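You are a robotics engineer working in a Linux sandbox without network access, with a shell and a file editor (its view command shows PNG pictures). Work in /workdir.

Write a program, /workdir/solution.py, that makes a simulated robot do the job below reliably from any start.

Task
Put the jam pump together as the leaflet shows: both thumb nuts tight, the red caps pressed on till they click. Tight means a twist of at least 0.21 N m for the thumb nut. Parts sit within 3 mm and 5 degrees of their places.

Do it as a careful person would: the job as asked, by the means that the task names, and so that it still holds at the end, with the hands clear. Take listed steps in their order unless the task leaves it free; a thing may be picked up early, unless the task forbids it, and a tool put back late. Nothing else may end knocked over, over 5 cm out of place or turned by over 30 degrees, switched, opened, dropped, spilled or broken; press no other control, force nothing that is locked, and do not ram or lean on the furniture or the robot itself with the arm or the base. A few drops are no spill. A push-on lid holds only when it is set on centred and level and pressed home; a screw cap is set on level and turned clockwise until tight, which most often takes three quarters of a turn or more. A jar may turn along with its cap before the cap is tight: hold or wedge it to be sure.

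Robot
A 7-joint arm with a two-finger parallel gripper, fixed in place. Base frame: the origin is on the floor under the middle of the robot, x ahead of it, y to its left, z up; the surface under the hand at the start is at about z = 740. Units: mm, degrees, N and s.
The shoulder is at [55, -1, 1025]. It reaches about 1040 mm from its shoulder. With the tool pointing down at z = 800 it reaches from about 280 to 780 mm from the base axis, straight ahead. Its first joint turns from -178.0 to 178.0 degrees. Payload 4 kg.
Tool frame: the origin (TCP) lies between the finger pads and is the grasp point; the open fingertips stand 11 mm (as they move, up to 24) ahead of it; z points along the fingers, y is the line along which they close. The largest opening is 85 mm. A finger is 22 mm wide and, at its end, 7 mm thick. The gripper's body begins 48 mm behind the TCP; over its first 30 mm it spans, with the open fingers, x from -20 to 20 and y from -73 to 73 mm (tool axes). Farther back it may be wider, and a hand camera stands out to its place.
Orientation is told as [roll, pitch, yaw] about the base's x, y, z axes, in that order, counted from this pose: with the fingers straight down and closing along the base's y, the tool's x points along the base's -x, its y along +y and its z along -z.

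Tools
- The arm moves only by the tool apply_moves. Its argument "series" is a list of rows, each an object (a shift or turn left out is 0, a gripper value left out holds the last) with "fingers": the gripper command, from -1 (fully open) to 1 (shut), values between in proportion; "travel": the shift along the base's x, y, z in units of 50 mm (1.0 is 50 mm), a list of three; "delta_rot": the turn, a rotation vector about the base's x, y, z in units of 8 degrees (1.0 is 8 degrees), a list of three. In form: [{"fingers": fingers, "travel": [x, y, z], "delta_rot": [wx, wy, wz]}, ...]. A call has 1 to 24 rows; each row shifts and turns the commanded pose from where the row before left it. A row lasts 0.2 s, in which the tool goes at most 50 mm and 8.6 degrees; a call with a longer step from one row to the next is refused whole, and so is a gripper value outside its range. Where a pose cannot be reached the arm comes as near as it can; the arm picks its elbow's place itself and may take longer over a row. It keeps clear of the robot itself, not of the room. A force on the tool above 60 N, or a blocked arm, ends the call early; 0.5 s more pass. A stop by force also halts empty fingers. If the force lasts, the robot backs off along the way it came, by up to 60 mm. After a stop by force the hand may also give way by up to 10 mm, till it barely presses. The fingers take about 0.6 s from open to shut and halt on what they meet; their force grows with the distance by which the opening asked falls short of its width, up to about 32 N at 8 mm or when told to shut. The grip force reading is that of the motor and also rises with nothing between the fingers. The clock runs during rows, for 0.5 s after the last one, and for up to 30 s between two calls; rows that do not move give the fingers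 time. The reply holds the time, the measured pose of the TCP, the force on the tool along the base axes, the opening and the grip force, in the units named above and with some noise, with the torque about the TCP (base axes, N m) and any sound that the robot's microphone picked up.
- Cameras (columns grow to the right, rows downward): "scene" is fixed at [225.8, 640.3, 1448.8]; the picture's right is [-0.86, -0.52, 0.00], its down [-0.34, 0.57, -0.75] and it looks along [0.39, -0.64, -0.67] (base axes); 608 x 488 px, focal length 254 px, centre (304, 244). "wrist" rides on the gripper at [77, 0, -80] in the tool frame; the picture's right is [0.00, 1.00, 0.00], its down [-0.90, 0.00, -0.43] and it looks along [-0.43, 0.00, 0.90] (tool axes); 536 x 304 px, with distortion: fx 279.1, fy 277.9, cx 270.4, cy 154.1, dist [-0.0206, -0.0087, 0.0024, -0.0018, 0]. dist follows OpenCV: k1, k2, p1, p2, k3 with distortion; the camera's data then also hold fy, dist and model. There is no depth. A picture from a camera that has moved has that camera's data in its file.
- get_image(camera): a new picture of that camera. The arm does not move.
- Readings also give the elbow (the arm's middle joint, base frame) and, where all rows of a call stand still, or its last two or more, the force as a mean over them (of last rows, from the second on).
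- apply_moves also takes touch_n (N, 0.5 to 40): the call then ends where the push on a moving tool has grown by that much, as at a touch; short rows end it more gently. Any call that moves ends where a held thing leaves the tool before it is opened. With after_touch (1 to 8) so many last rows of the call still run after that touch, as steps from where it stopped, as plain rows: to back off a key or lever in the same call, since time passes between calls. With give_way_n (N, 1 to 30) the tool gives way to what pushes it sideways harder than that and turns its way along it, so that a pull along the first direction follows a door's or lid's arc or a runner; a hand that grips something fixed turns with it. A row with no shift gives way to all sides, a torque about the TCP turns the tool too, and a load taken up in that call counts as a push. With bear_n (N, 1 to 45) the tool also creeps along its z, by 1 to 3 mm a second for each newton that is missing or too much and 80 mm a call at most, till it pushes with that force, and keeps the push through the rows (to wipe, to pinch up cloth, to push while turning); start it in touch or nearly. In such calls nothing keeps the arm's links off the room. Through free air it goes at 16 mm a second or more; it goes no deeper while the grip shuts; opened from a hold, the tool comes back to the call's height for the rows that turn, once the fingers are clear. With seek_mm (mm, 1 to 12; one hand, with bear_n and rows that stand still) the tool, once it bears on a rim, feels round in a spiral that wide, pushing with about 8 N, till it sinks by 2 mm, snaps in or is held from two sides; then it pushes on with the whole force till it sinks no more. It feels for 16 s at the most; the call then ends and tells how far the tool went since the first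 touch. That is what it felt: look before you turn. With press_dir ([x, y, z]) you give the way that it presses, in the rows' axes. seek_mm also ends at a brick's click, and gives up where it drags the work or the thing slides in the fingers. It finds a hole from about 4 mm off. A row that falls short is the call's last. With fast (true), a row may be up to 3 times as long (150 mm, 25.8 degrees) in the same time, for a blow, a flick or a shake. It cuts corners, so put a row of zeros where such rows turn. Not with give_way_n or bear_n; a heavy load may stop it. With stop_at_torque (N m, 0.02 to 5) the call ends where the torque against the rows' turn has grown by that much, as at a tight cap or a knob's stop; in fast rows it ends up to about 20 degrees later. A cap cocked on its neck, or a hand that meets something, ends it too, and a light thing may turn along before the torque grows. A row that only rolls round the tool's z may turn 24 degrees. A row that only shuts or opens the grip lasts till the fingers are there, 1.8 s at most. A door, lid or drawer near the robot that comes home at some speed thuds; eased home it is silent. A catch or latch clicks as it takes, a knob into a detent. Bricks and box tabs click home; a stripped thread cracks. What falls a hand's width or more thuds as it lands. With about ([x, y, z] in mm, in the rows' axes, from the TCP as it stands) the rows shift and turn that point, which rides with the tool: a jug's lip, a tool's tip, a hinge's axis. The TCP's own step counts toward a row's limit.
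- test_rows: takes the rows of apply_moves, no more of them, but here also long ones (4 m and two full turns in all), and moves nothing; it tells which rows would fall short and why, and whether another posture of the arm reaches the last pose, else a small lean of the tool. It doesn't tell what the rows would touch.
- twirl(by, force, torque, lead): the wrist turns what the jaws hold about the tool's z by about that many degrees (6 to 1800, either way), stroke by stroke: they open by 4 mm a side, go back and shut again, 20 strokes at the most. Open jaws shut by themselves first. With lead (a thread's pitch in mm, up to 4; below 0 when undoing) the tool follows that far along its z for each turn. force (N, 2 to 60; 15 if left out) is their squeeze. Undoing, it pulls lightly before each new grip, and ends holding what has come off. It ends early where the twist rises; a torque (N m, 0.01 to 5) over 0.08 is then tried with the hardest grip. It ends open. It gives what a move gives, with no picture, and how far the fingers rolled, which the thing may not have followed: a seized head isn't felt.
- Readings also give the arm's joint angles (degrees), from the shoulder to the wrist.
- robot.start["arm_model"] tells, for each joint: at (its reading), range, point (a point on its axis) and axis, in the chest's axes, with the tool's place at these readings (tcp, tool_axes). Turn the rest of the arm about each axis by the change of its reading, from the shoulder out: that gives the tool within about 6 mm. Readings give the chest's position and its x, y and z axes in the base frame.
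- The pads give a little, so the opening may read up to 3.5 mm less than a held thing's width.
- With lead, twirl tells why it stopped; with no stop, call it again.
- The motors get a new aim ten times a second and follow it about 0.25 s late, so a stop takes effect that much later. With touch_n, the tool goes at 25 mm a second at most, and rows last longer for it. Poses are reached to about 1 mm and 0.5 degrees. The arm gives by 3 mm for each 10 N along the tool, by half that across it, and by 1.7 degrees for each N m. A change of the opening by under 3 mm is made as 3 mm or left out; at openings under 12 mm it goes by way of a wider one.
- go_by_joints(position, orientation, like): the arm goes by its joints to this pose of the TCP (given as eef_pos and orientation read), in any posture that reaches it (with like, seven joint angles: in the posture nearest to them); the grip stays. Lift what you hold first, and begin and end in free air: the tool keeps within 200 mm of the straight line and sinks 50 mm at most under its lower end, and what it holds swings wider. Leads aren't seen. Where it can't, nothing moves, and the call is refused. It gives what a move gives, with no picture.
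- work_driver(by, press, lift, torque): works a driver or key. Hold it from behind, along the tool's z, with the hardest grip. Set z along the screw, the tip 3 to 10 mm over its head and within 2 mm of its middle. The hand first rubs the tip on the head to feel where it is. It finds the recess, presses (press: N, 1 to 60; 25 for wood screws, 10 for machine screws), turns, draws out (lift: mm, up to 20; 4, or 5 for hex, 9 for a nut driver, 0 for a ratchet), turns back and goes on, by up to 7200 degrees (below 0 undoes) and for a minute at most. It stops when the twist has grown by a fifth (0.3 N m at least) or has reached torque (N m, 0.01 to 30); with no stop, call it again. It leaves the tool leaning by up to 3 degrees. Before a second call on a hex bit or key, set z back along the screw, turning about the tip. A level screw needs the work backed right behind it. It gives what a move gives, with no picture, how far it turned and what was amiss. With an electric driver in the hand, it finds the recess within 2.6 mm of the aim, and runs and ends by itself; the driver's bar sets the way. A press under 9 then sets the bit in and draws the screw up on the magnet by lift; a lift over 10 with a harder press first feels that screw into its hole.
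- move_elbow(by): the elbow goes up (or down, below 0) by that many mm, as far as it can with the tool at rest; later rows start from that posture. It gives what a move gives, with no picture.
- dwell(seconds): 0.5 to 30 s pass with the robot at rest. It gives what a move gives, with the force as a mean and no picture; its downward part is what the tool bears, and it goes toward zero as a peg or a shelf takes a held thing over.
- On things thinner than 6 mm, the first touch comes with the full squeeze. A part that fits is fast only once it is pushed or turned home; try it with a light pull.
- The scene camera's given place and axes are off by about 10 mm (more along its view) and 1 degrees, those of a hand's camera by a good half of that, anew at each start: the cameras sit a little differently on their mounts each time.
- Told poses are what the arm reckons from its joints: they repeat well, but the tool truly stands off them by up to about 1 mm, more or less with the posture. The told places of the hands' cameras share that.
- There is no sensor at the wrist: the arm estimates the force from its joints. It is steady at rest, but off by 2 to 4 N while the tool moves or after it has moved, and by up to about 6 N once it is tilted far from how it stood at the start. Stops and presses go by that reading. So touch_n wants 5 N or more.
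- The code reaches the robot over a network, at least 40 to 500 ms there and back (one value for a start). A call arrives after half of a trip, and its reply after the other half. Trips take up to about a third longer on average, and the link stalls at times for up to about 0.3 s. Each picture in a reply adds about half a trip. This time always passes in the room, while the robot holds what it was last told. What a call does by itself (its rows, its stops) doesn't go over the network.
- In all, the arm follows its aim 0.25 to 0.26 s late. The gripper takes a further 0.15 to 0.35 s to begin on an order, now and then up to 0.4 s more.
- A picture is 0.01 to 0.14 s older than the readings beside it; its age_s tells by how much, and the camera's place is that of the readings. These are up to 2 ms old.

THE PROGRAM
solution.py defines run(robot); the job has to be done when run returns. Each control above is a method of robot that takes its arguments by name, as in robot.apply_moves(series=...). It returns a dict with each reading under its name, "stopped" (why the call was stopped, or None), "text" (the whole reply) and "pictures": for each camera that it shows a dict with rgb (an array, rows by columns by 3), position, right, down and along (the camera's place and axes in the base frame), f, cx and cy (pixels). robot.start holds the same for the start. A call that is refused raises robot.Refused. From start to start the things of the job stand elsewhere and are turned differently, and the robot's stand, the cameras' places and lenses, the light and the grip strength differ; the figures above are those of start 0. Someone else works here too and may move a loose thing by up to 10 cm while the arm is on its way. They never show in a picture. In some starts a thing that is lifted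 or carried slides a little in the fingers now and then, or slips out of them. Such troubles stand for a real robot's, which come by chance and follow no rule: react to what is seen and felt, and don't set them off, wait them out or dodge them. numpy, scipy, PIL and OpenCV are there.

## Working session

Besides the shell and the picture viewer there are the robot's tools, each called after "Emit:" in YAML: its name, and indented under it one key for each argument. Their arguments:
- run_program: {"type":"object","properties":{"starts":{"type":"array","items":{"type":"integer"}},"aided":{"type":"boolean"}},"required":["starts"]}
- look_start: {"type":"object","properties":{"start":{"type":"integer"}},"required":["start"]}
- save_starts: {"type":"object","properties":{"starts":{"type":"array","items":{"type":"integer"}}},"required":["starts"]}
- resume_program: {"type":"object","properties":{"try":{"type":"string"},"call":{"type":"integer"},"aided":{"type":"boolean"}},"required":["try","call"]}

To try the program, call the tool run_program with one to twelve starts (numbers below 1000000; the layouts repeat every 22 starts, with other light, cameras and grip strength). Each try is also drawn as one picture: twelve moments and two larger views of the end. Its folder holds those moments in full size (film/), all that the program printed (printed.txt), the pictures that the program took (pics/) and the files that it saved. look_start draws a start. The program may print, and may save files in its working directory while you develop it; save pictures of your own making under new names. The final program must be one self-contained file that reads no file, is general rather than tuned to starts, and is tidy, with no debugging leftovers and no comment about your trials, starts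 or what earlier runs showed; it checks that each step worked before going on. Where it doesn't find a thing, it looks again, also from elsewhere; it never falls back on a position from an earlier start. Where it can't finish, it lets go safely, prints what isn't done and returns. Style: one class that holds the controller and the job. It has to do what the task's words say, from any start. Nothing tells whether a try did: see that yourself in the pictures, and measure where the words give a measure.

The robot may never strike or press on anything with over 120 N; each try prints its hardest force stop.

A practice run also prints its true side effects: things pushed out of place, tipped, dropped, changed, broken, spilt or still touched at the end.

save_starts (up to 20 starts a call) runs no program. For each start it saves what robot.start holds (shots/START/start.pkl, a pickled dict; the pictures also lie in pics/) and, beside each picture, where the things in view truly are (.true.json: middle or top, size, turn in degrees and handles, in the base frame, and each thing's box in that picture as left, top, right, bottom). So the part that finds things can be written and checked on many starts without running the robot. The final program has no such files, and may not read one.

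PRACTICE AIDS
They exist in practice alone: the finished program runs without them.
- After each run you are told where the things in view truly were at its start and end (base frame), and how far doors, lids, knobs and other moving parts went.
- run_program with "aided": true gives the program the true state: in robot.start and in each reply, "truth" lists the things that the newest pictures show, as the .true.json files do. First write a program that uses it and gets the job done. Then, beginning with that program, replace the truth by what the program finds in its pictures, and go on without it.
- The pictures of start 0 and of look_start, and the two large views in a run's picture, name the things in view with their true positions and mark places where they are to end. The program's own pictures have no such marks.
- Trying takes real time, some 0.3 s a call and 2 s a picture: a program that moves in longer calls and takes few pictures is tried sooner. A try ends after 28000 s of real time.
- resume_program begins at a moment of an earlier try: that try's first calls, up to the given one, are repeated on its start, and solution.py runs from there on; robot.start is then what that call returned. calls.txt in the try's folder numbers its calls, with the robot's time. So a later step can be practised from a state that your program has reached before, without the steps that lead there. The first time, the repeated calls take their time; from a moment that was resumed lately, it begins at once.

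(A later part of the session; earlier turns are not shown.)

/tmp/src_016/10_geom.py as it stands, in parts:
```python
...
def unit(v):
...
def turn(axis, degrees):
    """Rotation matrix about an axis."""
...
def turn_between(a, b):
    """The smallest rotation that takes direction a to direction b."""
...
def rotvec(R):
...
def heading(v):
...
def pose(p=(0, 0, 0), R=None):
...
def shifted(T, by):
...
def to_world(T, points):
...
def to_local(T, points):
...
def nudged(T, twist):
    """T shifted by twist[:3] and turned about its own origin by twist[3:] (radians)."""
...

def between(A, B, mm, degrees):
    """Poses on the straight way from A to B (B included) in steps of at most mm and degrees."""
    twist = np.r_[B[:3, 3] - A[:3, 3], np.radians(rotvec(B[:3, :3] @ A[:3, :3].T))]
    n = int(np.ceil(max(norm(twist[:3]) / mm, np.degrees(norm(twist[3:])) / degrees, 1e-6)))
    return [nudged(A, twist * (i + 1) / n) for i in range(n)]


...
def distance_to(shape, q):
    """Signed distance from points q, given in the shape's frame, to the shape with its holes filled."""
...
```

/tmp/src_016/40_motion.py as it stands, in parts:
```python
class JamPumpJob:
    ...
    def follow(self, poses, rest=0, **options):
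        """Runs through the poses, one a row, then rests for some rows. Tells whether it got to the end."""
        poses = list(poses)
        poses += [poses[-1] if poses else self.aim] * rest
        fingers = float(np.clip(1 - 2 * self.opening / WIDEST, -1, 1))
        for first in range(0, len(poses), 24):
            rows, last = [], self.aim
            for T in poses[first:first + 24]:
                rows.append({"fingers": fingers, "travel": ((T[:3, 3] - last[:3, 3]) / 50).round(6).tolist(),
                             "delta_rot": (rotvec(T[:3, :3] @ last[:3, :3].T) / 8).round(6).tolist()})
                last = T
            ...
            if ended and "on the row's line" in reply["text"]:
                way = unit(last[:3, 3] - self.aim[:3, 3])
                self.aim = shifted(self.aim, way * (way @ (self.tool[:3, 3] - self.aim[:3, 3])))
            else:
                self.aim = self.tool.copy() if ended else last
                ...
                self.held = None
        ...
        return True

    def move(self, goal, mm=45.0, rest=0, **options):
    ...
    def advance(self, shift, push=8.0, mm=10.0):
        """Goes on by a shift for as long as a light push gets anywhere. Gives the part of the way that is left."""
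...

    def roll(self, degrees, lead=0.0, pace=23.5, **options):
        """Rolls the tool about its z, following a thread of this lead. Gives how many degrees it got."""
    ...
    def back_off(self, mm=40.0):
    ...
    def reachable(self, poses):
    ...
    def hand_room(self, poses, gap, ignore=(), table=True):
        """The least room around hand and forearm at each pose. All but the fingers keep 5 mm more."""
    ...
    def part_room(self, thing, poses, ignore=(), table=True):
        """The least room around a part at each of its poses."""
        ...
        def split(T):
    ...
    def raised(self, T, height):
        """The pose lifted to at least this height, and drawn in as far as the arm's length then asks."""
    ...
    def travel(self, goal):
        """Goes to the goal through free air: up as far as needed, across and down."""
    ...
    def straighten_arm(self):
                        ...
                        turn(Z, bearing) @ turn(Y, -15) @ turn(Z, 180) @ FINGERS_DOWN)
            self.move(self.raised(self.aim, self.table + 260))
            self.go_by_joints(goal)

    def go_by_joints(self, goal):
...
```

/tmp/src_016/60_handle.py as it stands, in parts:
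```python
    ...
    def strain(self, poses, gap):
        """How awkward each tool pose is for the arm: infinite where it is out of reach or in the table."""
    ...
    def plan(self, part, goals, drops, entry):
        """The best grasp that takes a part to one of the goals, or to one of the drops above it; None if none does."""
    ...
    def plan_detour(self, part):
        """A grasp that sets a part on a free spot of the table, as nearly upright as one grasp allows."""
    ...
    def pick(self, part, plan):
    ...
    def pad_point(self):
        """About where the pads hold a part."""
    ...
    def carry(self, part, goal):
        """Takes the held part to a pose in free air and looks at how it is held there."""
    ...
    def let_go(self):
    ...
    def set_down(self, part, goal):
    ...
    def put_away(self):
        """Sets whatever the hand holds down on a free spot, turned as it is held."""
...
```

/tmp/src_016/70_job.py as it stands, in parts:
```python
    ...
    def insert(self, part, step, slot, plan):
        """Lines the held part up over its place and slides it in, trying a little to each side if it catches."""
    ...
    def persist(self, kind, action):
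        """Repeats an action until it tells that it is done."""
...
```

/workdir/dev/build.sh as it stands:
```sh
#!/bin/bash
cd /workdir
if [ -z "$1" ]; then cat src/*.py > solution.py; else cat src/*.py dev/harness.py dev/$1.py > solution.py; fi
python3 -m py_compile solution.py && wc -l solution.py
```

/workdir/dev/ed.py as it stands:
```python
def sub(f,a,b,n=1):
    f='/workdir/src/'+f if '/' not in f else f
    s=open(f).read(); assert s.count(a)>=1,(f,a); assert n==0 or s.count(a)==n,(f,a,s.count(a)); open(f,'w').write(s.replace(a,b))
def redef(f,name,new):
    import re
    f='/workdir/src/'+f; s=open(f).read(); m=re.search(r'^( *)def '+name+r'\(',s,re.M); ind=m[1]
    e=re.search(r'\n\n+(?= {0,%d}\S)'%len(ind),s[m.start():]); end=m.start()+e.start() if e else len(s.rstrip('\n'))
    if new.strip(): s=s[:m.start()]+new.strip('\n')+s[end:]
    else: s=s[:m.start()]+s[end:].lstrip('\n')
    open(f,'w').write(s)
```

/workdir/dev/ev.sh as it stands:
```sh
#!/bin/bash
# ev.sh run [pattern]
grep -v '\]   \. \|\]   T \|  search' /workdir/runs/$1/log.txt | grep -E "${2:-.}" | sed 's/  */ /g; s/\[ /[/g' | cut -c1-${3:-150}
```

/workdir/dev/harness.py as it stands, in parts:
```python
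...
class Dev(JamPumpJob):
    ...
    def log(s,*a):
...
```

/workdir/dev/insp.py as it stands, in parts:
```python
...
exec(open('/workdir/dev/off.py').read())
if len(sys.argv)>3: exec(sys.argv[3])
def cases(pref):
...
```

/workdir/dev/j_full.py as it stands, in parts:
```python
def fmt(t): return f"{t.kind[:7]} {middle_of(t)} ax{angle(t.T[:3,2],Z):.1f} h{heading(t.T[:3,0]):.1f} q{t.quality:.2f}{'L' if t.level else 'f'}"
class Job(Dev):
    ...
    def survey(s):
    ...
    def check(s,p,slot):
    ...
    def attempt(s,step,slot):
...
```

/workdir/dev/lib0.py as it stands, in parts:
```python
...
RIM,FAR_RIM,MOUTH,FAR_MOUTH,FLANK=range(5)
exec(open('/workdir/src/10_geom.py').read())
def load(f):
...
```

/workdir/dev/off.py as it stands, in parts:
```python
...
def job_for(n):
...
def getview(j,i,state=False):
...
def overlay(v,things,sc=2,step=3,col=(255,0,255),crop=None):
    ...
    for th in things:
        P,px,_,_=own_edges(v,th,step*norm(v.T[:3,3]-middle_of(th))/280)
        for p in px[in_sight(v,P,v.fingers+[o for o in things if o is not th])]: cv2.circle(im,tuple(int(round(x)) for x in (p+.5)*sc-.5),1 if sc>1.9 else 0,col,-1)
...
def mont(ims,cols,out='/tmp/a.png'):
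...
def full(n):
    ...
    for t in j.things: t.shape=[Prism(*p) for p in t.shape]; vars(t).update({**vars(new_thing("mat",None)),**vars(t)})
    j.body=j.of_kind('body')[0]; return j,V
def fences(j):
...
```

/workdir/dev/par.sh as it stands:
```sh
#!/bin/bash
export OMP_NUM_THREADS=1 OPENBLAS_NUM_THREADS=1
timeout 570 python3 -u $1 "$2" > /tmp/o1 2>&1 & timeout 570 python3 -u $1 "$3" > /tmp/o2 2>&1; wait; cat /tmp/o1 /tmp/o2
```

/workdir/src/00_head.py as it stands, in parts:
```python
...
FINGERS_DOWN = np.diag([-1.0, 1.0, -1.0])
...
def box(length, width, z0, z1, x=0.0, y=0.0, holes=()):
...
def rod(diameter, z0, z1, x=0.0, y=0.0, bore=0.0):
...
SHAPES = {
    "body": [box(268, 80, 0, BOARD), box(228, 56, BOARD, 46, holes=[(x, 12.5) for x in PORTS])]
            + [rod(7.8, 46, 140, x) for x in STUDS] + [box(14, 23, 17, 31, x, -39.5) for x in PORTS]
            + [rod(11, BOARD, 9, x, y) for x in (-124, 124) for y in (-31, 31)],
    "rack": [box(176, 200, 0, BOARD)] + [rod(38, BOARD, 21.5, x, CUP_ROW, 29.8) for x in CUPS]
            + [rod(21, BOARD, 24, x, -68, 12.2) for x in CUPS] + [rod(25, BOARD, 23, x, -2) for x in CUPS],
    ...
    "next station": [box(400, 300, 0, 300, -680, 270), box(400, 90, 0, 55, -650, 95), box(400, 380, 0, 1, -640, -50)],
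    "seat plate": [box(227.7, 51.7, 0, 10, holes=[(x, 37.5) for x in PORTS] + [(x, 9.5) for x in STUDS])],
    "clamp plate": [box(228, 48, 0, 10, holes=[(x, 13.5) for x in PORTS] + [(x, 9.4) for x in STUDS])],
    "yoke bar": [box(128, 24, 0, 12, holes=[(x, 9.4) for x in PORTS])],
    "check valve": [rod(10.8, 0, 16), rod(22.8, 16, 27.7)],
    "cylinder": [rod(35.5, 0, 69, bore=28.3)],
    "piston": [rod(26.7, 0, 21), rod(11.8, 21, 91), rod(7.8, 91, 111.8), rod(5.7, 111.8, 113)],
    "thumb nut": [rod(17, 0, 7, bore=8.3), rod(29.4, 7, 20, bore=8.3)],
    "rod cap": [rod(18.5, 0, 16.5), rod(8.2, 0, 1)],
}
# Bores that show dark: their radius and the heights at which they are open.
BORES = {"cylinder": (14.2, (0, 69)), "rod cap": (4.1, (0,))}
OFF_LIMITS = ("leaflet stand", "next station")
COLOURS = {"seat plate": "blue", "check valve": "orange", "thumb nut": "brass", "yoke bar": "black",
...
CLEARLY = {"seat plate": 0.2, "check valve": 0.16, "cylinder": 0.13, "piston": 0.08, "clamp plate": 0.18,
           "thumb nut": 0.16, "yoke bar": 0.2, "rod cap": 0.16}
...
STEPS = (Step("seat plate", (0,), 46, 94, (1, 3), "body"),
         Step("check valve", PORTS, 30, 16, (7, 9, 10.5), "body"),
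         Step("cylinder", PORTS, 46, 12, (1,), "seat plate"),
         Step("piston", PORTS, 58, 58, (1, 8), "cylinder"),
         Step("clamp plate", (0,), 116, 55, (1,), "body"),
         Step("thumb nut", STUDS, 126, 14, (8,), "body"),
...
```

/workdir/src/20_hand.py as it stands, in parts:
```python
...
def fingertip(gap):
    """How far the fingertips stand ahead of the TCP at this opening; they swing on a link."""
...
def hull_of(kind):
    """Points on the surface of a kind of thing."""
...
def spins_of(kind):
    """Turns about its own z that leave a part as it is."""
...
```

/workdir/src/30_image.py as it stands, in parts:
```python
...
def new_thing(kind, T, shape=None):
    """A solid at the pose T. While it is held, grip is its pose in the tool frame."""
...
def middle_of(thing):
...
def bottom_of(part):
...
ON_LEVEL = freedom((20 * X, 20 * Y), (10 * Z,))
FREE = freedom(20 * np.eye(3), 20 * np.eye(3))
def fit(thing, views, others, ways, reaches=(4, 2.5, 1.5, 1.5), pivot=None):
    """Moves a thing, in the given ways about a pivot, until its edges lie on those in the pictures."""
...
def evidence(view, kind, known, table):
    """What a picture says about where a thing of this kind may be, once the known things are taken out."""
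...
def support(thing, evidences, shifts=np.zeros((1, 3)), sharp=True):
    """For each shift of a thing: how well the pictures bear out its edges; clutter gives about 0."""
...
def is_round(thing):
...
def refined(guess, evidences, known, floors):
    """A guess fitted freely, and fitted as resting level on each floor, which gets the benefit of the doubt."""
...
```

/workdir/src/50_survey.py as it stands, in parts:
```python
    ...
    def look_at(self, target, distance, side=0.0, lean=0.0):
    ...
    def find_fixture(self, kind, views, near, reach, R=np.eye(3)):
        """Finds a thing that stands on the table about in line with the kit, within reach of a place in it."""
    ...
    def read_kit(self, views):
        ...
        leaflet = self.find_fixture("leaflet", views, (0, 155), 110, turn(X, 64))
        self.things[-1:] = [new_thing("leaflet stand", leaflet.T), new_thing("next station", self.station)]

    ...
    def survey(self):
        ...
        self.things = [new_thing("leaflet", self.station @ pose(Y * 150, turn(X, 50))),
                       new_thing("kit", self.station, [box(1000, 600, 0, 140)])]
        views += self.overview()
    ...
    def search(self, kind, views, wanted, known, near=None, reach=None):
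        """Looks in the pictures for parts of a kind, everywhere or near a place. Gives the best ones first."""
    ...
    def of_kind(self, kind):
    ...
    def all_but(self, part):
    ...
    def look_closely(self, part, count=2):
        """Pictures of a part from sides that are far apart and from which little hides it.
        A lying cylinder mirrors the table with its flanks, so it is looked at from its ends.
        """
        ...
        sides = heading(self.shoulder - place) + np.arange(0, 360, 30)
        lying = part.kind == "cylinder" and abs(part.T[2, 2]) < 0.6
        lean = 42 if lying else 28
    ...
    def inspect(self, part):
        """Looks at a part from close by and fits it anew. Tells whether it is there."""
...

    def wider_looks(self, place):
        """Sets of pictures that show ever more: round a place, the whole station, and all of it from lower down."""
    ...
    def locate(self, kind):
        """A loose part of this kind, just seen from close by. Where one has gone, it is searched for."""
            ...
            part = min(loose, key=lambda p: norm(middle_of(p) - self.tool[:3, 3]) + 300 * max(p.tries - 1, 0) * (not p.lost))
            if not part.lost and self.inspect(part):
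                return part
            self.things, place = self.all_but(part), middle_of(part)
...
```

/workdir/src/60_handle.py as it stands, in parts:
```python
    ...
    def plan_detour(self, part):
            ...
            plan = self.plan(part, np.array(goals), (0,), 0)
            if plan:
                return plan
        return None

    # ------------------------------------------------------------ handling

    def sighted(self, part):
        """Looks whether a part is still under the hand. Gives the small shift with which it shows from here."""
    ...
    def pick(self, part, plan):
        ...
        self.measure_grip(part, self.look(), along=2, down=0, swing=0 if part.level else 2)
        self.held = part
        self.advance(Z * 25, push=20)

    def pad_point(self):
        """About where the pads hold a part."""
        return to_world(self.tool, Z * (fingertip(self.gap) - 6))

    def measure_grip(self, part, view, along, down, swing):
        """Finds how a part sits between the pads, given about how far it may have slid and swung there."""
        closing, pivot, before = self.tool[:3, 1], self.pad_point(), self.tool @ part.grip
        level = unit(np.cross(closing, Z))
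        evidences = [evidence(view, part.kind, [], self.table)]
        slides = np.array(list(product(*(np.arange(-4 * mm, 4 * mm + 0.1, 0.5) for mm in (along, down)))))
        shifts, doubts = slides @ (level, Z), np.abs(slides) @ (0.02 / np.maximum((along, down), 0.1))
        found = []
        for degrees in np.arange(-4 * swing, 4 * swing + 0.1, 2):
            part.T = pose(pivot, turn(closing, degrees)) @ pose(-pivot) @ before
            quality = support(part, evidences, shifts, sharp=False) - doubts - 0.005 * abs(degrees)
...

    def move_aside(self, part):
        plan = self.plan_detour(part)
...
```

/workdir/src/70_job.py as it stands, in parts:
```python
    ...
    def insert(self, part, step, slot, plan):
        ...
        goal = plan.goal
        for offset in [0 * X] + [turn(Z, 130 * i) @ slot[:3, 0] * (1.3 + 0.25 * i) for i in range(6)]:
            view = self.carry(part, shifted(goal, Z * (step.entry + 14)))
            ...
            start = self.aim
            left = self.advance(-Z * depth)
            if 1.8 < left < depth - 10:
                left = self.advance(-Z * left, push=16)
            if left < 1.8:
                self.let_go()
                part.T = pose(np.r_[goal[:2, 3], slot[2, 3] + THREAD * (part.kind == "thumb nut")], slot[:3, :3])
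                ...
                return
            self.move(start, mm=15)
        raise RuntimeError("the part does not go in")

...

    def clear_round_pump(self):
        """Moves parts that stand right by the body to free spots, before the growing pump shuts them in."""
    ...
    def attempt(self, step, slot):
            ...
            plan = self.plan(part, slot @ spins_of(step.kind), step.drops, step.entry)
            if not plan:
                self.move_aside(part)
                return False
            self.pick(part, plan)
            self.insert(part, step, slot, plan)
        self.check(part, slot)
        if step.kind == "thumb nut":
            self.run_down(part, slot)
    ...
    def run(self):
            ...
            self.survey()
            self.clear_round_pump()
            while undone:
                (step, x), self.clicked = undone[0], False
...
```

```bash
cd /workdir; sed -i 's/P,px,_,_=own_edges/P,px,*_=own_edges/' dev/off.py; cat > /tmp/k.py <<'EOF'
exec(open('/workdir/dev/off.py').read())
S=[]
for i,c,w in ((146,(399,-349,749.),225),(149,(399,-349,749.),225),(162,(399,-354,749.),208)):
    j=job_for('016_start18'); V=[getview(j,i-1,True),getview(j,i-2)]
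    c=np.array(c); part=min(j.of_kind('rod cap'),key=lambda p:norm(middle_of(p)-c)); O=j.all_but(part)
    S.append((V,[evidence(v,'rod cap',O,j.table) for v in V],O,c,w))
ims=[]
for sh in ([rod(18.5,0,16.5),rod(8.2,0,1)],[rod(18.5,0,16),rod(8.2,0,1)],[rod(18.5,0,15.5),rod(8.2,0,1)],[rod(18,0,15.5),rod(8.2,0,1)],[rod(18,0,15),rod(8.2,0,1)],
   *[[rod(18,0,15.5),rod(8.2,0,1),rod(18,z,z+.6)] for z in (8.5,9,9.5,10)]):
    SHAPES['rod cap']=sh; out=[]
    for V,E,O,c,w in S:
        r=[]
        for ww,tl in ((w,90),(w+180,90),(w+90,80),(130,17)):
            t=new_thing('rod cap',pose(R=turn(Z,ww)@turn(Y,tl))); t.T[:3,3]=c-middle_of(t); r.append(max(refined(t,E,O,(j.table,) if tl==90 else ()),key=lambda p:p.quality))
        out.append(np.array([p.quality for p in r]))
        if len(sh)==3 and sh[2].z0==9.5: ims+=[overlay(v,r[:1],6,2,crop=(c,280)) for v in V]
    print([(2*p.hx,p.z0,p.z1) for p in sh],*out)
mont(ims,6)
EOF
python3 /tmp/k.py
```

```text
[(18.5, 0, 16.5), (8.2, 0, 1)] [0.22 0.1  0.29 0.17] [0.22 0.12 0.19 0.19] [0.24 0.11 0.14 0.14]
[(18.5, 0, 16), (8.2, 0, 1)] [0.31 0.2  0.28 0.19] [0.3  0.19 0.3  0.2 ] [0.3  0.17 0.1  0.15]
[(18.5, 0, 15.5), (8.2, 0, 1)] [0.34 0.24 0.18 0.18] [0.34 0.24 0.25 0.2 ] [0.29 0.19 0.04 0.15]
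[(18.0, 0, 15.5), (8.2, 0, 1)] [0.4  0.3  0.19 0.23] [0.41 0.3  0.26 0.24] [0.36 0.25 0.04 0.15]
[(18.0, 0, 15), (8.2, 0, 1)] [0.39 0.31 0.05 0.24] [0.39 0.3  0.1  0.24] [0.34 0.28 0.02 0.17]
[(18.0, 0, 15.5), (8.2, 0, 1), (18.0, 8.5, 9.1)] [0.46 0.27 0.09 0.17] [0.44 0.29 0.23 0.19] [ 0.4   0.25 -0.04  0.11]
[(18.0, 0, 15.5), (8.2, 0, 1), (18.0, 9, 9.6)] [0.45 0.25 0.03 0.19] [0.42 0.26 0.13 0.2 ] [ 0.41  0.2  -0.07  0.1 ]
[(18.0, 0, 15.5), (8.2, 0, 1), (18.0, 9.5, 10.1)] [0.44 0.22 0.02 0.19] [0.39 0.24 0.11 0.2 ] [ 0.4   0.19 -0.09  0.12]
[(18.0, 0, 15.5), (8.2, 0, 1), (18.0, 10, 10.6)] [0.39 0.21 0.01 0.19] [0.36 0.22 0.06 0.16] [ 0.37  0.18 -0.09  0.14]
```

View /tmp/a.png

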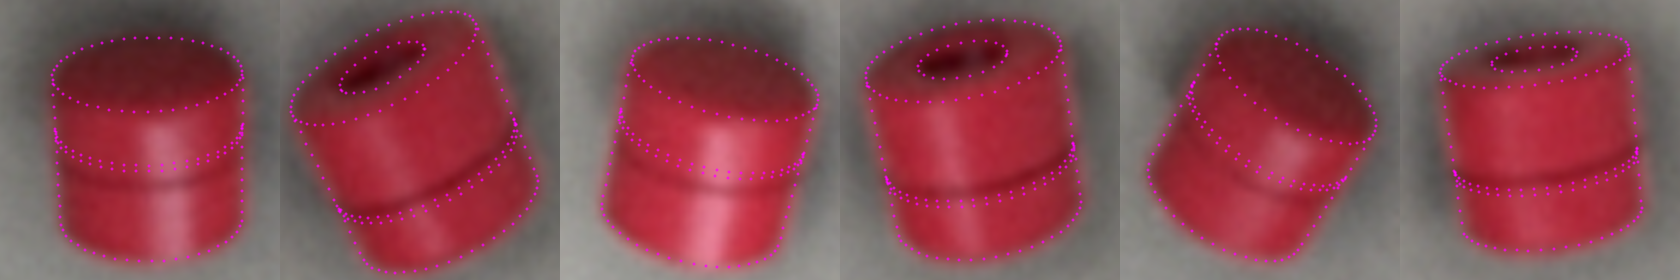

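```bash
cd /workdir; python3 - <<'EOF'
exec(open('/workdir/dev/ed.py').read())
sub('00_head.py','[rod(18.5, 0, 16.5), rod(8.2, 0, 1)]','[rod(18.1, 0.6, 16.1), rod(8.2, 0, 1), rod(18.1, 9.1, 9.7)]')
EOF
cat > /tmp/k3.py <<'EOF'
import sys
src=open('/workdir/dev/insp.py').read().split('a,b=map')[0].replace('if len(sys.argv)>3','if 0'); exec(src)
M={'pist':(lambda a:[rod(a[0],0,a[1]),rod(a[2],a[4],a[5]),rod(a[6],a[5],a[7]),rod(a[8],a[7],a[9]),rod(a[3],a[1],a[4])],[26.7,17,11.8,24,21.5,91,7.8,111.8,5.7,113]),
 'cyl':(lambda a:[rod(a[0],0,a[1],bore=a[2])],[35.5,69,28.3]),
 'check':(lambda a:[rod(a[0],0,a[1]),rod(a[2],a[1],a[3])],[10.8,16,22.8,27.7]),
 'rod':(lambda a:[rod(a[0],a[1],a[2]),rod(8.2,0,1),rod(a[0],a[3],a[3]+.6)],[18.1,.6,16.1,9.1])}
for key in sys.argv[1].split():
    C=[c for c in cases(key) if '014_start18' not in c[0] and not(c[0]=='016_start4' and key=='pist')]; C=[c for c in C if c[4]>8][::2 if key=='cyl' else 1]+[c for c in C if c[4]<=8][::2 if key=='pist' else 6]; S=[]
    for run,i,kind,c,tilt in C:
        j=job_for(run); V=[getview(j,i-1,True),getview(j,i-2)]
        part=min(j.of_kind(kind),key=lambda p:norm(middle_of(p)-c)); O=j.all_but(part)
        S.append((j.search(kind,V,1,O,c,22)[0],[evidence(v,kind,O,j.table) for v in V],O))
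    f,a=M[key]; a=np.array(a,float)
    def Q(a):
        r=[]
        for p,E,O in S:
            t=new_thing(p.kind,p.T,f(a)); fit(t,[e.view for e in E],O,ON_LEVEL if p.level else FREE,(2,1.5)); r.append(support(t,E)[0]+.06*p.level)
        return np.array(r)
    best=Q(a); print(key,best)
    for st in (1.2,.6,.6,.3):
        for k in range(len(a)):
            for s in (st,-st):
                b=a.copy(); b[k]+=s; q=Q(b)
                if q.mean()>best.mean()+.002: a,best=b,q; break
    print(a,best,flush=True)
EOF
dev/par.sh /tmp/k3.py "pist" "cyl check rod"
```

```text
pist [0.17 0.16 0.15 0.13 0.18 0.14 0.16 0.17 0.2  0.06 0.15 0.18 0.08]
[ 26.1  17.6  11.2  26.1  19.1  91.    7.2 111.8   5.1 112.4] [0.26 0.22 0.27 0.21 0.31 0.25 0.29 0.27 0.3  0.16 0.22 0.29 0.16]
cyl [0.3  0.31 0.32 0.27 0.29 0.14 0.53 0.61 0.6  0.61 0.49]
[35.5 68.7 27.7] [0.32 0.32 0.36 0.34 0.33 0.13 0.51 0.6  0.57 0.6  0.54]
check [0.34 0.34 0.32 0.34 0.39 0.42 0.42 0.38 0.38]
[10.2 15.7 22.2 27.7] [0.39 0.38 0.34 0.39 0.41 0.46 0.44 0.42 0.41]
rod [0.76 0.47 0.4  0.42 0.36 0.42 0.4  0.49 0.51]
[17.5  0.  16.1  8.2] [0.68 0.5  0.46 0.49 0.41 0.47 0.45 0.5  0.51]
```

```bash
cd /workdir; cat > /tmp/e3.py <<'EOF'
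exec(open('/workdir/dev/ed.py').read())
h='00_head.py'
sub(h,'[rod(18.1, 0.6, 16.1), rod(8.2, 0, 1), rod(18.1, 9.1, 9.7)]','[rod(17.9, 0.3, 16.1), rod(8.2, 0, 1), rod(17.9, 8.6, 9.2)]')
sub(h,'[rod(26.7, 0, 21), rod(11.8, 21, 91), rod(7.8, 91, 111.8), rod(5.7, 111.8, 113)]','[rod(26.2, 0, 17.6), rod(11.3, 19, 91), rod(7.3, 91, 111.8), rod(5.2, 111.8, 112.5), rod(26.2, 18, 19)]')
sub(h,'bore=28.3','bore=27.8'); sub(h,'(14.2, (0, 69))','(14, (0, 69))')
sub(h,'[rod(10.8, 0, 16), rod(22.8, 16, 27.7)]','[rod(10.4, 0, 15.8), rod(22.4, 15.8, 27.7)]')
sub(h,'''    "seat plate": [box(227''','''    "wall": [box(100, 1100, 0, 900, 585, -50)],
    "seat plate": [box(227''')
sub(h,'("leaflet stand", "next station")','("leaflet stand", "next station", "wall")')
s='50_survey.py'
sub(s,'''        self.things[-1:] = [new_thing("leaflet stand", leaflet.T), new_thing("next station", self.station)]''',
'''        self.things[-1] = new_thing("leaflet stand", leaflet.T)
        self.things += [new_thing("next station", self.station), new_thing("wall", self.station)]''')
sub(s,'''new_thing("kit", self.station, [box(1000, 600, 0, 140)])]''','''new_thing("kit", self.station, [box(1000, 600, 0, 140)]), new_thing("wall", self.station)]''')
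sub(s,'''        A lying cylinder mirrors the table with its flanks, so it is looked at from its ends.''','''        A part with a bore that lies on its side is looked at from its ends.''')
sub(s,'lying = part.kind == "cylinder" and','lying = part.kind in BORES and')
sub(s,'''            if not part.lost and self.inspect(part):
''','''            if not part.lost and (self.inspect(part) or kind == "piston" and self.follow_rack() and self.inspect(part)):
''')
sub(s,'''    def wider_looks''','''    def follow_rack(self):
        """Finds the rack anew and takes the pistons in it along. Tells whether it was found."""
        place, things = middle_of(self.rack), self.things
        views = [self.look_at(place, 340, heading(self.shoulder - place) + side, 20) for side in (-70, 70)]
        riders = [self.rack] + [piston for piston in self.of_kind("piston") if not piston.fitted]
        self.things = [thing for thing in things if all(thing is not rider for rider in riders)]
        seen = self.find_fixture("rack", views, to_local(self.station, place)[:2], 110)
        self.things, change = things, seen.T @ inv(self.rack.T)
        for rider in riders if seen.quality > 0.7 else ():
            rider.T = change @ rider.T
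        return seen.quality > 0.7

    def wider_looks''')
g='10_geom.py'
sub(g,'''def between(A, B, mm, degrees):''','''def twist_between(A, B):
    return np.r_[B[:3, 3] - A[:3, 3], np.radians(rotvec(B[:3, :3] @ A[:3, :3].T))]


def between(A, B, mm, degrees):''')
sub(g,'''    twist = np.r_[B[:3, 3] - A[:3, 3], np.radians(rotvec(B[:3, :3] @ A[:3, :3].T))]
''','''    twist = twist_between(A, B)
''')
m='40_motion.py'
sub(m,'''                way = unit(last[:3, 3] - self.aim[:3, 3])
                self.aim = shifted(self.aim, way * (way @ (self.tool[:3, 3] - self.aim[:3, 3])))
''','''                asked, made = twist_between(self.aim, last), self.tool[:3, 3] - self.aim[:3, 3]
                self.aim = nudged(self.aim, asked * (unit(asked[:3]) @ made) / max(norm(asked[:3]), 0.1))
''')
sub(m,'''    def roll(self''','''    def wiggle(self, way, mm):
        """Bears lightly on the held part, the given way, and feels round with it for where it gives."""
        beat = np.arange(1, 24)[:, None]
        shifts = mm * np.sin(0.9 * beat) * (np.cos(0.2 * beat) * X + np.sin(0.2 * beat) * Y) + 1.8 * way
        twists = np.sin(1.3 * beat) * Z * (0 if is_round(self.held) else 1.3 * mm / self.held.span)
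        self.follow([nudged(self.aim, twist) for twist in np.c_[shifts, twists]] + [shifted(self.aim, 1.8 * way)])

    def ease(self, goal, push=7.0):
        """Slides the held part on to an aim, wiggling it wherever it catches. Gives the part of the way that is left."""
        shift = goal[:3, 3] - self.aim[:3, 3]
        way, end, left, catches = unit(shift), self.tool[:3, 3] + shift, norm(shift), 0
        for _ in range(10):
            arrived = self.move(goal, 5, touch_n=push)
            before, left = left, way @ (end - self.tool[:3, 3])
            catches = catches + 1 if before - left < 7 else 1
            if arrived or left < 1.8 or catches > 3:
                break
            self.wiggle(way, 0.9 + 0.5 * catches)
        return left

    def roll(self''')
sub(m,'''            self.move(self.raised(self.aim, self.table + 260))
''','''            self.move(self.raised(self.aim, self.table + 260))
            self.move(pose((self.aim[:3, 3] + goal[:3, 3]) / 2, self.aim[:3, :3]))
''')
k='60_handle.py'
sub(k,'''        self.held = part
        self.advance(Z * 25, push=20)
''','''        self.held = part
        self.lift(part)

    def lift(self, part):
        """Raises the held part a little; one that is on the pump is levelled and drawn up until it is clear."""
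        goal, pivot = shifted(self.aim, Z * 25), pose(self.pad_point())
        if (np.abs(to_local(self.body.T, middle_of(part))[:2]) < (114, 20)).all() and abs(part.T[2, 2]) > 0.9:
            goal = pose(Z * 25) @ pivot @ pose(R=turn_between(part.T[:3, 2] * part.T[2, 2], Z)) @ inv(pivot) @ self.aim
            higher = np.array([shifted(goal, Z * up) for up in range(0, 101, 10)])
            goals = goal, higher[(self.part_room(part, higher @ part.grip) > 3).argmax()]
        else:
            goals = goal,
        for goal in goals:
            if self.ease(goal, push=18) > 12:
                self.let_go()
                raise RuntimeError("the part is stuck")
''')
sub(k,'''        if not plan:
            part.tries += 1
            raise RuntimeError("the part cannot be gripped where it is")
        self.pick(part, plan)
        self.set_down(part, plan.goal)
        part.tries -= 1
''','''        if plan:
            self.pick(part, plan)
            self.set_down(part, plan.goal)
            part.tries -= 1
        else:
            self.drag_out(part)
''')
sub(k,'''    def move_aside''','''    def drag_out(self, part):
        """Sets the shut fingertips on a part that cannot be gripped and draws it to where there is more room."""
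        part.tries += 1
        top = np.r_[middle_of(part)[:2], to_world(part.T, hull_of(part.kind))[:, 2].max()]
        room = np.array([self.part_room(part, [shifted(part.T, way * mm + Z) for way in RING], table=False)
                         for mm in (5, 15, 25, 35)])
        merit = np.minimum(room, 15).sum(0) + 20 * np.minimum(room.min(0), 0) + 12 * RING @ unit(self.shoulder - top)
        way = RING[merit.argmax()]
        poses = np.array([pose(top, turn(np.cross(Z, side), lean) @ turn(Z, spin) @ FINGERS_DOWN)
                          for side in RING for lean in range(0, 51, 10) for spin in range(0, 360, 15)])
        poses = poses @ pose(-Z * fingertip(0))
        room = np.min([self.hand_room(pose(shift) @ poses, 0, (part,)) for shift in (Z * 2, Z * 15, way * 35)], 0)
        costs = self.strain(poses, 0) + 8 * np.abs(poses[:, 2, 0]) - 2 * np.minimum(room, 4)
        if room[costs.argmin()] < 0 or costs.min() == np.inf:
            raise RuntimeError("the part cannot be reached where it is")
        self.opening = 0
        above = shifted(poses[costs.argmin()], Z * 15)
        self.travel(above @ pose(-Z * 40))
        self.advance(above[:3, 2] * 40)
        self.advance(-Z * 17, push=5, mm=2)
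        self.move(shifted(self.aim, -Z * 1.5))
        self.move(shifted(self.aim, way * 35), mm=4, touch_n=15)
        self.back_off()
        part.T, part.level = shifted(part.T, way * 20), False

    def move_aside''')
j='70_job.py'
sub(j,'''(1.3 + 0.25 * i) for i in range(6)]''','''(1.2 + 0.3 * i) for i in range(3)]''')
sub(j,'''            left = self.advance(-Z * depth)
            if 1.8 < left < depth - 10:
                left = self.advance(-Z * left, push=16)
            if left < 1.8:
''','''            if self.ease(shifted(start, -Z * depth)) < 1.8:
''')
sub(j,'''            self.move(start, mm=15)
''','''            self.ease(start, push=18)
''')
redef(j,'clear_round_pump','''
    def too_near(self, part):
        """Whether a loose part is in the way of the growing pump, or would be shut in by it."""
        pump = new_thing("pump", self.body.T, [box(230, 56, 44, 150), box(130, 28, 44, 180)])
        room = distance_to(pump.shape, to_local(pump.T, to_world(part.T, hull_of(part.kind)))).min()
        self.things.append(pump)
        shut_in = room < 70 and part.kind in ("thumb nut", "yoke bar", "rod cap") and not self.plan_detour(part)
        self.things.pop()
        return room < 2 or shut_in

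    def clear_round_pump(self):
        """Moves one part that is too near the body to a free spot. Tells whether there was none."""
        for part in list(self.things):
            if part.kind in CLEARLY and not part.lost and part.tries < 2 and self.too_near(part):
                part.lost = not self.inspect(part)
                if not part.lost:
                    self.move_aside(part)
                return False
        return True
''')
sub(j,'            self.clear_round_pump()\n','            self.persist("loose part", self.clear_round_pump)\n')
EOF
python3 /tmp/e3.py; cat >> dev/j_full.py <<'EOF'
    def ease(s,g,**k):
        r=super().ease(g,**k)
        if r>1.5: s.log('LEFT ease',round(r,1))
        return r
    def wiggle(s,w,mm):
        z=s.tool[2,3]; super().wiggle(w,mm); s.log('WIGGLE',mm,'at',round(bottom_of(new_thing(s.held.kind,s.tool@s.held.grip))-s.table,1),'sank',round(z-s.tool[2,3],1))
    def drag_out(s,p):
        s.log('DRAG',fmt(p)); super().drag_out(p)
EOF
dev/build.sh j_full; dev/pi.sh 'rod|pis' | sed 's/ [0-9]s//g'; sed -i 's/^    j.things.append(new_thing("next station".*/    fences(j); j.things.append(new_thing("wall",j.station)); print([p.kind for p in list(j.things) if p.kind in CLEARLY and j.too_near(p)],end=" ")/; s/^    j.body=j.of_kind/    for t in j.things: t.shape=SHAPES.get(t.kind,t.shape)\n&/' /tmp/t8.py; dev/par.sh /tmp/t8.py "range(11)" "range(11,22)" | sed 's/ q\[[^]]*\]//g' | cut -c1-420
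```

```text
1772 solution.py
133 60 pisto 0 -> 0/0 e[1. -0.1 0.1] q0.27L	135 60 pisto 0 -> 0/0 e[-0.3 0.6 -0.5] q0.30L
137 75 pisto 0 -> 0/0 e[0.5 0.7 -0.1] q0.31L	140 67 pisto 0 -> 0/0 e[-0.3 0.8 0.1] q0.23L
1410 74 pisto 0 -> 0/0 e[0.6 0.7 0.1] q0.27L	1618 85 pisto 0 -> 0/0 e[-0. 0.8 0. ] q0.16L
162 79 pisto 0 -> 0/0 e[0.3 -0. -0.4] q0.28L	1621 83 pisto 0 -> 0/0 e[-0.1 0.8 0.3] q0.29L
137 11 rod c 0 -> 0/0 e[0.6 -0.2 -0.3] q0.40L	140 123 rod c 0 -> 0/0 e[-0. 0.4 -0.1] q0.49L
1410 124 rod c 0 -> 0/0 e[1. -0. -0.1] q0.37L	1410 135 rod c 0 -> 0/0 e[0.8 -0. -0.1] q0.45L
1410 146 rod c 0 -> 0/0 e[1.1 -0.2 -0.1] q0.43L	1410 152 rod c 0 -> 1/-86 e[1.3 0. -1.1] q0.50f
1410 158 rod c 0 -> 0/-10 e[1.1 -0.6 -1.7] q0.41f	1618 141 rod c 180 -> 180/-0 e[0.3 -0. -0.2] q0.75L
1618 146 rod c 88 -> 90/-136 e[-0.1 0.7 -0.3] q0.47L	1618 149 rod c 88 -> 90/-136 e[0.1 0.9 -0.3] q0.40L
1618 155 rod c 0 -> 0/0 e[-0.6 0.3 -0.2] q0.51L	1618 162 rod c 88 -> 90/-154 e[0.5 0.1 -0.3] q0.45L
162 135 rod c 0 -> 0/0 e[1. -0.9 -0.6] q0.30L	1621 164 rod c 0 -> 0/0 e[-0. -0.5 0.1] q0.55L
== 0 [] [yoke   r790 tilt0 c16 b-30 d1 sp34 0s] 17s
== 1 [] [yoke   r878 tilt3 c17 b-50 d1 sp42 0s] 5s
== 2 [] [check  r460 tilt0 c12 b10 d10.5 sp22 7s] 12s
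== 3 [] [check  r501 tilt90 c17 b-60 d9.0 sp22 1s] 6s
== 4 ['cylinder'] 7s
== 5 [] 7s
== 6 [] 5s
== 7 ['rod cap'] [rod cap NONE r495 15s] 26s
== 8 [] 7s
== 9 [] 7s
== 10 [] 6s
== 11 [] 7s
== 12 [] 5s
== 13 [] 8s
== 14 [] 8s
== 15 [] [yoke   r777 tilt5 c16 b30 d1 sp42 1s] 11s
== 16 [] 6s
== 17 [] 8s
== 18 [] [cylin  r387 tilt90 c9 b80 d1 sp36 1s] 7s
== 19 [] [yoke   r831 tilt0 c18 b30 d1 sp42 0s] 17s
== 20 [] [check  r528 tilt90 c14 b-80 d10.5 sp22 1s] 6s
== 21 [] [check  r590 tilt90 c20 b-80 d10.5 sp22 0s] 6s
```

```bash
cd /workdir; cp dev/j_full.py dev/j_exp1.py; cat >> dev/j_exp1.py <<'EOF'
Full=Job
class Job(Full):
    MAXREAL=1300
    def drop(s,step,at):
        slot=s.body.T@pose((0,0,step.z)); part=s.locate(step.kind); plan=s.plan(part,slot@spins_of(step.kind),step.drops,step.entry); s.pick(part,plan)
        goal=pose(to_world(s.body.T,at),plan.goal[:3,:3])
        G=goal@spins_of(step.kind); room=s.hand_room(G@inv(part.grip),s.gap+9)-100*~s.reachable(G@inv(part.grip)); goal=G[room.argmax()]
        s.travel(goal@inv(part.grip)); s.let_go(); part.lost=True; s.log('DROPPED',step.kind); return slot
    def run(s):
        s.survey(); s.persist('loose',s.clear_round_pump)
        step=STEPS[0]; slot=s.body.T@pose((0,0,46))
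        s.persist('seat',lambda:s.attempt(step,slot))
        part=s.of_kind('seat plate')[0]
        for k in range(2):
            s.log('AGAIN'); plan=s.plan(part,slot@spins_of(step.kind),step.drops,step.entry); s.pick(part,plan); s.insert(part,step,slot,plan); s.check(part,slot)
        step=STEPS[7]; slot=s.drop(step,(25,-43,44))
        s.things.append(new_thing("pump", s.body.T, [box(140, 36, 56, 116),box(228,48,116,126), box(130, 28, 126, 180)]))
        def fetch():
            pump=s.of_kind('pump'); s.things=[t for t in s.things if t.kind!='pump']
            part=s.locate(step.kind); s.things+=pump
            plan=s.plan(part,slot@pose(Z*20)@spins_of(step.kind),step.drops,step.entry)
            if not plan: s.move_aside(part); return False
            s.pick(part,plan); s.carry(part,shifted(plan.goal,Z*(step.entry+14))); s.put_away(); part.fitted=True; return True
        s.persist('cap',fetch); s.things=[t for t in s.things if t.kind!='pump']
        step=STEPS[3]; slot=s.drop(step,(-60,-90,110)); s.persist('piston',fetch)
EOF
dev/build.sh j_exp1
```

```text
1797 solution.py
```

Emit:
run_program:
  starts: [4,18,2,7]
  aided: true

```text
start 4: the program ran to its end; ended at 569 s after 250 calls; force stops 0; side effects: none; picture: runs/017_start4/film.png
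truly, at the start (base frame, mm): seat plate middle [619.0, 69.0, 759.0], turned -88.0 degrees; clamp plate middle [707.0, 72.0, 759.0], turned -88.0 degrees; yoke bar middle [711.0, -268.0, 750.0], turned 0.0 degrees; check valve middle [699.0, 306.0, 754.0], turned -4.0 degrees; cylinder middle [702.0, 229.0, 775.0], turned 151.0 degrees; piston middle [631.0, 360.0, 802.0], turned -90.0 degrees; check valve middle [351.0, 338.0, 754.0], turned -102.0 degrees; cylinder middle [542.0, 191.0, 778.0], turned -115.0 degrees; piston middle [631.0, 300.0, 802.0], turned -90.0 degrees; check valve middle [788.0, 326.0, 754.0], turned 110.0 degrees; cylinder middle [304.0, 220.0, 775.0], turned -69.0 degrees; piston middle [631.0, 240.0, 802.0], turned -90.0 degrees; rod cap middle [550.0, -135.0, 754.0], turned -10.0 degrees; rod cap middle [313.0, -55.0, 748.0], turned 158.0 degrees; rod cap middle [600.0, -92.0, 748.0], turned 128.0 degrees; thumb nut middle [411.0, 109.0, 750.0], turned 150.0 degrees
truly, at the end (base frame, mm): seat plate middle [526.0, 50.0, 791.0], turned -90.0 degrees; clamp plate middle [707.0, 72.0, 759.0], turned -88.0 degrees; yoke bar middle [718.0, -265.0, 750.0], turned -3.0 degrees; check valve middle [699.0, 306.0, 754.0], turned -4.0 degrees; cylinder middle [702.0, 229.0, 775.0], turned 151.0 degrees; piston middle [631.0, 360.0, 802.0], turned -90.0 degrees; check valve middle [351.0, 338.0, 754.0], turned -102.0 degrees; piston middle [631.0, 300.0, 802.0], turned -90.0 degrees; check valve middle [788.0, 326.0, 754.0], turned 110.0 degrees; cylinder middle [304.0, 220.0, 775.0], turned -69.0 degrees; piston middle [488.0, 127.0, 791.0], turned -96.0 degrees; rod cap middle [558.0, -130.0, 754.0], turned -10.0 degrees; rod cap middle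 [600.0, -92.0, 748.0], turned 128.0 degrees; thumb nut middle [411.0, 109.0, 750.0], turned 150.0 degrees; peg board middle [565.0, 300.0, 752.0], turned -90.0 degrees; plate rest middle [663.0, 70.0, 747.0], turned -88.0 degrees
kind); s.things+=pump
  File "solution.py", line 1266, in locate
    raise LookupError(f"no {kind} can be found")
LookupError: no piston can be found

real 760 cpu 167 pics 84 {'go_by_joints': 9, 'apply_moves': 466, 'get_image': 90} 12:24:34

start 18: the program ran to its end; ended at 444 s after 232 calls; force stops 2, the hardest at 62 N; side effects: none; picture: runs/017_start18/film.png
truly, at the start (base frame, mm): seat plate middle [626.0, 0.0, 759.0], turned -90.0 degrees; clamp plate middle [714.0, 0.0, 759.0], turned -90.0 degrees; yoke bar middle [686.0, -204.0, 752.0], turned 137.0 degrees; check valve middle [526.0, 398.0, 754.0], turned -119.0 degrees; cylinder middle [589.0, 171.0, 764.0], turned -17.0 degrees; piston middle [631.0, 310.0, 802.0], turned -90.0 degrees; check valve middle [578.0, 374.0, 754.0], turned -107.0 degrees; cylinder middle [387.0, 268.0, 775.0], turned 141.0 degrees; piston middle [631.0, 250.0, 802.0], turned -90.0 degrees; check valve middle [714.0, 315.0, 754.0], turned -13.0 degrees; cylinder middle [426.0, 123.0, 757.0], turned 86.0 degrees; piston middle [633.0, 191.0, 802.0], turned -87.0 degrees; rod cap middle [375.0, -51.0, 748.0], turned 43.0 degrees; thumb nut middle [493.0, -201.0, 753.0], turned 31.0 degrees; thumb nut middle [703.0, -352.0, 750.0], turned -137.0 degrees; peg board middle [565.0, 250.0, 752.0], turned -90.0 degrees
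truly, at the end (base frame, mm): seat plate middle [525.0, 1.0, 791.0], turned -90.0 degrees; clamp plate middle [714.0, 0.0, 759.0], turned -90.0 degrees; yoke bar middle [686.0, -204.0, 752.0], turned 137.0 degrees; check valve middle [526.0, 398.0, 754.0], turned -119.0 degrees; cylinder middle [591.0, 170.0, 764.0], turned -10.0 degrees; piston middle [631.0, 310.0, 802.0], turned -90.0 degrees; check valve middle [578.0, 374.0, 754.0], turned -107.0 degrees; cylinder middle [387.0, 268.0, 775.0], turned 141.0 degrees; piston middle [631.0, 250.0, 802.0], turned -90.0 degrees; check valve middle [714.0, 315.0, 754.0], turned -13.0 degrees; cylinder middle [426.0, 123.0, 757.0], turned 86.0 degrees; piston middle [336.0, -150.0, 797.0], turned -140.0 degrees; rod cap middle [400.0, -288.0, 748.0], turned -126.0 degrees; thumb nut middle [493.0, -201.0, 753.0], turned 31.0 degrees; thumb nut middle [703.0, -352.0, 750.0], turned -137.0 degrees; parts board middle [597.0, -269.0, 743.0], turned -80.0 degrees
cap: the arm stopped on its way: stopped in row 9: the force on the tool passed its limit at 61 N (the readings are from after the stop); the commanded pose is now the measured one
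real 582 cpu 86 pics 72 {'go_by_joints': 15, 'apply_moves': 375, 'get_image': 78} 12:24:33

start 2: the program ran to its end; ended at 420 s after 191 calls; force stops 0; side effects: none; picture: runs/017_start2/film.png
truly, at the start (base frame, mm): seat plate middle [680.0, 20.0, 759.0], turned -95.0 degrees; clamp plate middle [767.0, 12.0, 759.0], turned -95.0 degrees; yoke bar middle [552.0, -338.0, 751.0], turned -102.0 degrees; check valve middle [520.0, 32.0, 754.0], turned -83.0 degrees; cylinder middle [531.0, 376.0, 775.0], turned 38.0 degrees; piston middle [682.0, 307.0, 802.0], turned -89.0 degrees; check valve middle [420.0, 319.0, 754.0], turned 35.0 degrees; cylinder middle [413.0, 243.0, 775.0], turned 96.0 degrees; piston middle [683.0, 247.0, 802.0], turned -89.0 degrees; check valve middle [765.0, 184.0, 754.0], turned 67.0 degrees; cylinder middle [390.0, 138.0, 775.0], turned -18.0 degrees; piston middle [684.0, 187.0, 802.0], turned -89.0 degrees; rod cap middle [658.0, -144.0, 748.0], turned 68.0 degrees; thumb nut middle [766.0, -167.0, 750.0], turned -19.0 degrees; thumb nut middle [444.0, -229.0, 750.0], turned 177.0 degrees
truly, at the end (base frame, mm): seat plate middle [575.0, -1.0, 791.0], turned -90.0 degrees; clamp plate middle [767.0, 12.0, 759.0], turned -95.0 degrees; yoke bar middle [552.0, -338.0, 751.0], turned -102.0 degrees; check valve middle [520.0, 32.0, 754.0], turned -83.0 degrees; cylinder middle [531.0, 376.0, 775.0], turned 38.0 degrees; piston middle [682.0, 307.0, 802.0], turned -89.0 degrees; check valve middle [420.0, 319.0, 754.0], turned 35.0 degrees; cylinder middle [413.0, 243.0, 775.0], turned 96.0 degrees; piston middle [683.0, 247.0, 802.0], turned -89.0 degrees; check valve middle [765.0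, 184.0, 754.0], turned 67.0 degrees; cylinder middle [382.0, 139.0, 758.0], turned 73.0 degrees; piston middle [405.0, 3.0, 797.0], turned 9.0 degrees; rod cap middle [424.0, -109.0, 748.0], turned -2.0 degrees; rod cap middle [384.0, -347.0, 749.0], turned -43.0 degrees; thumb nut middle [766.0, -167.0, 750.0], turned -19.0 degrees; thumb nut middle [444.0, -229.0, 750.0], turned 177.0 degrees
real 540 cpu 87 pics 57 {'go_by_joints': 10, 'apply_moves': 345, 'get_image': 71} 12:24:33

start 7: the program ran to its end; ended at 403 s after 197 calls; force stops 0; side effects: none; picture: runs/017_start7/film.png
truly, at the start (base frame, mm): seat plate middle [560.0, -396.0, 759.0], turned -131.0 degrees; clamp plate middle [626.0, -454.0, 759.0], turned -131.0 degrees; yoke bar middle [163.0, -378.0, 746.0], turned -125.0 degrees; check valve middle [401.0, -306.0, 754.0], turned 83.0 degrees; cylinder middle [723.0, -34.0, 775.0], turned -5.0 degrees; piston middle [771.0, -192.0, 802.0], turned -135.0 degrees; check valve middle [810.0, -267.0, 754.0], turned 14.0 degrees; cylinder middle [549.0, -32.0, 775.0], turned 0.0 degrees; piston middle [729.0, -234.0, 802.0], turned -135.0 degrees; check valve middle [702.0, -196.0, 760.0], turned -32.0 degrees; cylinder middle [454.0, -176.0, 775.0], turned -143.0 degrees; piston middle [687.0, -277.0, 802.0], turned -135.0 degrees; rod cap middle [408.0, -621.0, 754.0], turned -11.0 degrees; rod cap middle [388.0, -371.0, 754.0], turned 14.0 degrees; rod cap middle [471.0, -644.0, 748.0], turned -99.0 degrees; thumb nut middle [155.0, -565.0, 750.0], turned -33.0 degrees
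truly, at the end (base frame, mm): seat plate middle [477.0, -336.0, 791.0], turned -135.0 degrees; clamp plate middle [626.0, -454.0, 759.0], turned -131.0 degrees; yoke bar middle [163.0, -378.0, 746.0], turned -125.0 degrees; check valve middle [383.0, -289.0, 752.0], turned 42.0 degrees; cylinder middle [723.0, -34.0, 775.0], turned -5.0 degrees; piston middle [771.0, -192.0, 802.0], turned -135.0 degrees; check valve middle [810.0, -267.0, 754.0], turned 14.0 degrees; cylinder middle [549.0, -32.0, 775.0], turned 0.0 degrees; piston middle [729.0, -234.0, 802.0], turned -135.0 degrees; check valve middle [702.0, -196.0, 760.0], turned -32.0 degrees; cylinder middle [471.0, -163.0, 775.0], turned -157.0 degrees; piston middle [293.0, -334.0, 797.0], turned -99.0 degrees; rod cap middle [410.0, -326.0, 748.0], turned -7.0 degrees; rod cap middle [84.0, -496.0, 748.0], turned -25.0 degrees; thumb nut middle [155.0, -565.0, 750.0], turned -33.0 degrees; thumb nut middle [373.0, -257.0, 750.0], turned 133.0 degrees
cap: the part cannot be reached where it is
cap: the part cannot be reached where it is
real 551 cpu 115 pics 61 {'go_by_joints': 6, 'apply_moves': 339, 'get_image': 66} 12:24:33
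```

```bash
cd /workdir; cat > dev/brief.sh <<'EOF'
#!/bin/bash
# brief.sh run [pattern]
/workdir/dev/ev.sh $1 "${2:-ATTEMPT|AGAIN|WIGGLE|LEFT ease|TROUBLE|DRAG|INSPECT False|DROPPED}" 100 | sed 's/^\[\([0-9]*\) [0-9]*s p[0-9]*\]/\1/; s/ATTEMPT/@/; s/AGAIN/@/; s/DROPPED/@DROP/; s/LEFT ease/L/; s/WIGGLE \(...\)[0-9]* at/W\1/; s/sank /s/; s/INSPECT False \([a-z]*\).*/NOT \1/' | tr '\n' ' ' | sed 's/ \([0-9]*\) @/\n\1/g' | grep -E ' L |W[0-9]|TROUBLE|DRAG|NOT|DROP' | cut -c1-700; echo
EOF
chmod +x dev/brief.sh; for n in 4 18 2 7; do echo == $n; dev/brief.sh 017_start$n; done; grep -n 'passed its limit' runs/017_start18/log.txt | cut -c1-120
```

```text
== 4
47 @ seat plate 66 W1.4 123.7 s1.1 68 W1.9 119.1 s2.4 69 L 1.8
74 89 W1.4 119.2 s2.2 90 L 2.7 97 W1.4 125.5 s0.0 99 W1.9 125.5 s0.1 101 W2.4 123.0 s2.7
142DROP rod cap
183DROP piston 193 NOT piston 207 NOT piston 211 NOT piston 215 NOT piston 250 NOT piston 

== 18
102DROP rod cap
207DROP piston 

== 2
23 @ seat plate 39 W1.4 121.8 s1.7
100DROP rod cap
164DROP piston 

== 7
83 100 W1.4 124.1 s1.3
120DROP rod cap 130 DRAG rod cap [409.99 -325.04 748.91] ax177.5 h180.0 q0.79f 134 DRAG rod cap [409.69 -325.06 749.06] ax177.5 h-180.0 q0.75f
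170DROP piston 

253:[167 349s p52]   . apply 9  [399.0, -284.1, 809.4] [-0.3, -76.4, 22.0] F [3.3 3.  2.9] T [0.21, 0.31, -0.48] gap 18.
257:[170 351s p53]   . apply 1  [390.1, -291.8, 794.4] [-0.9, -69.8, 21.2] F [2.  0.4 1. ] T [0.43, 0.27, -0.2] gap 18.9
```

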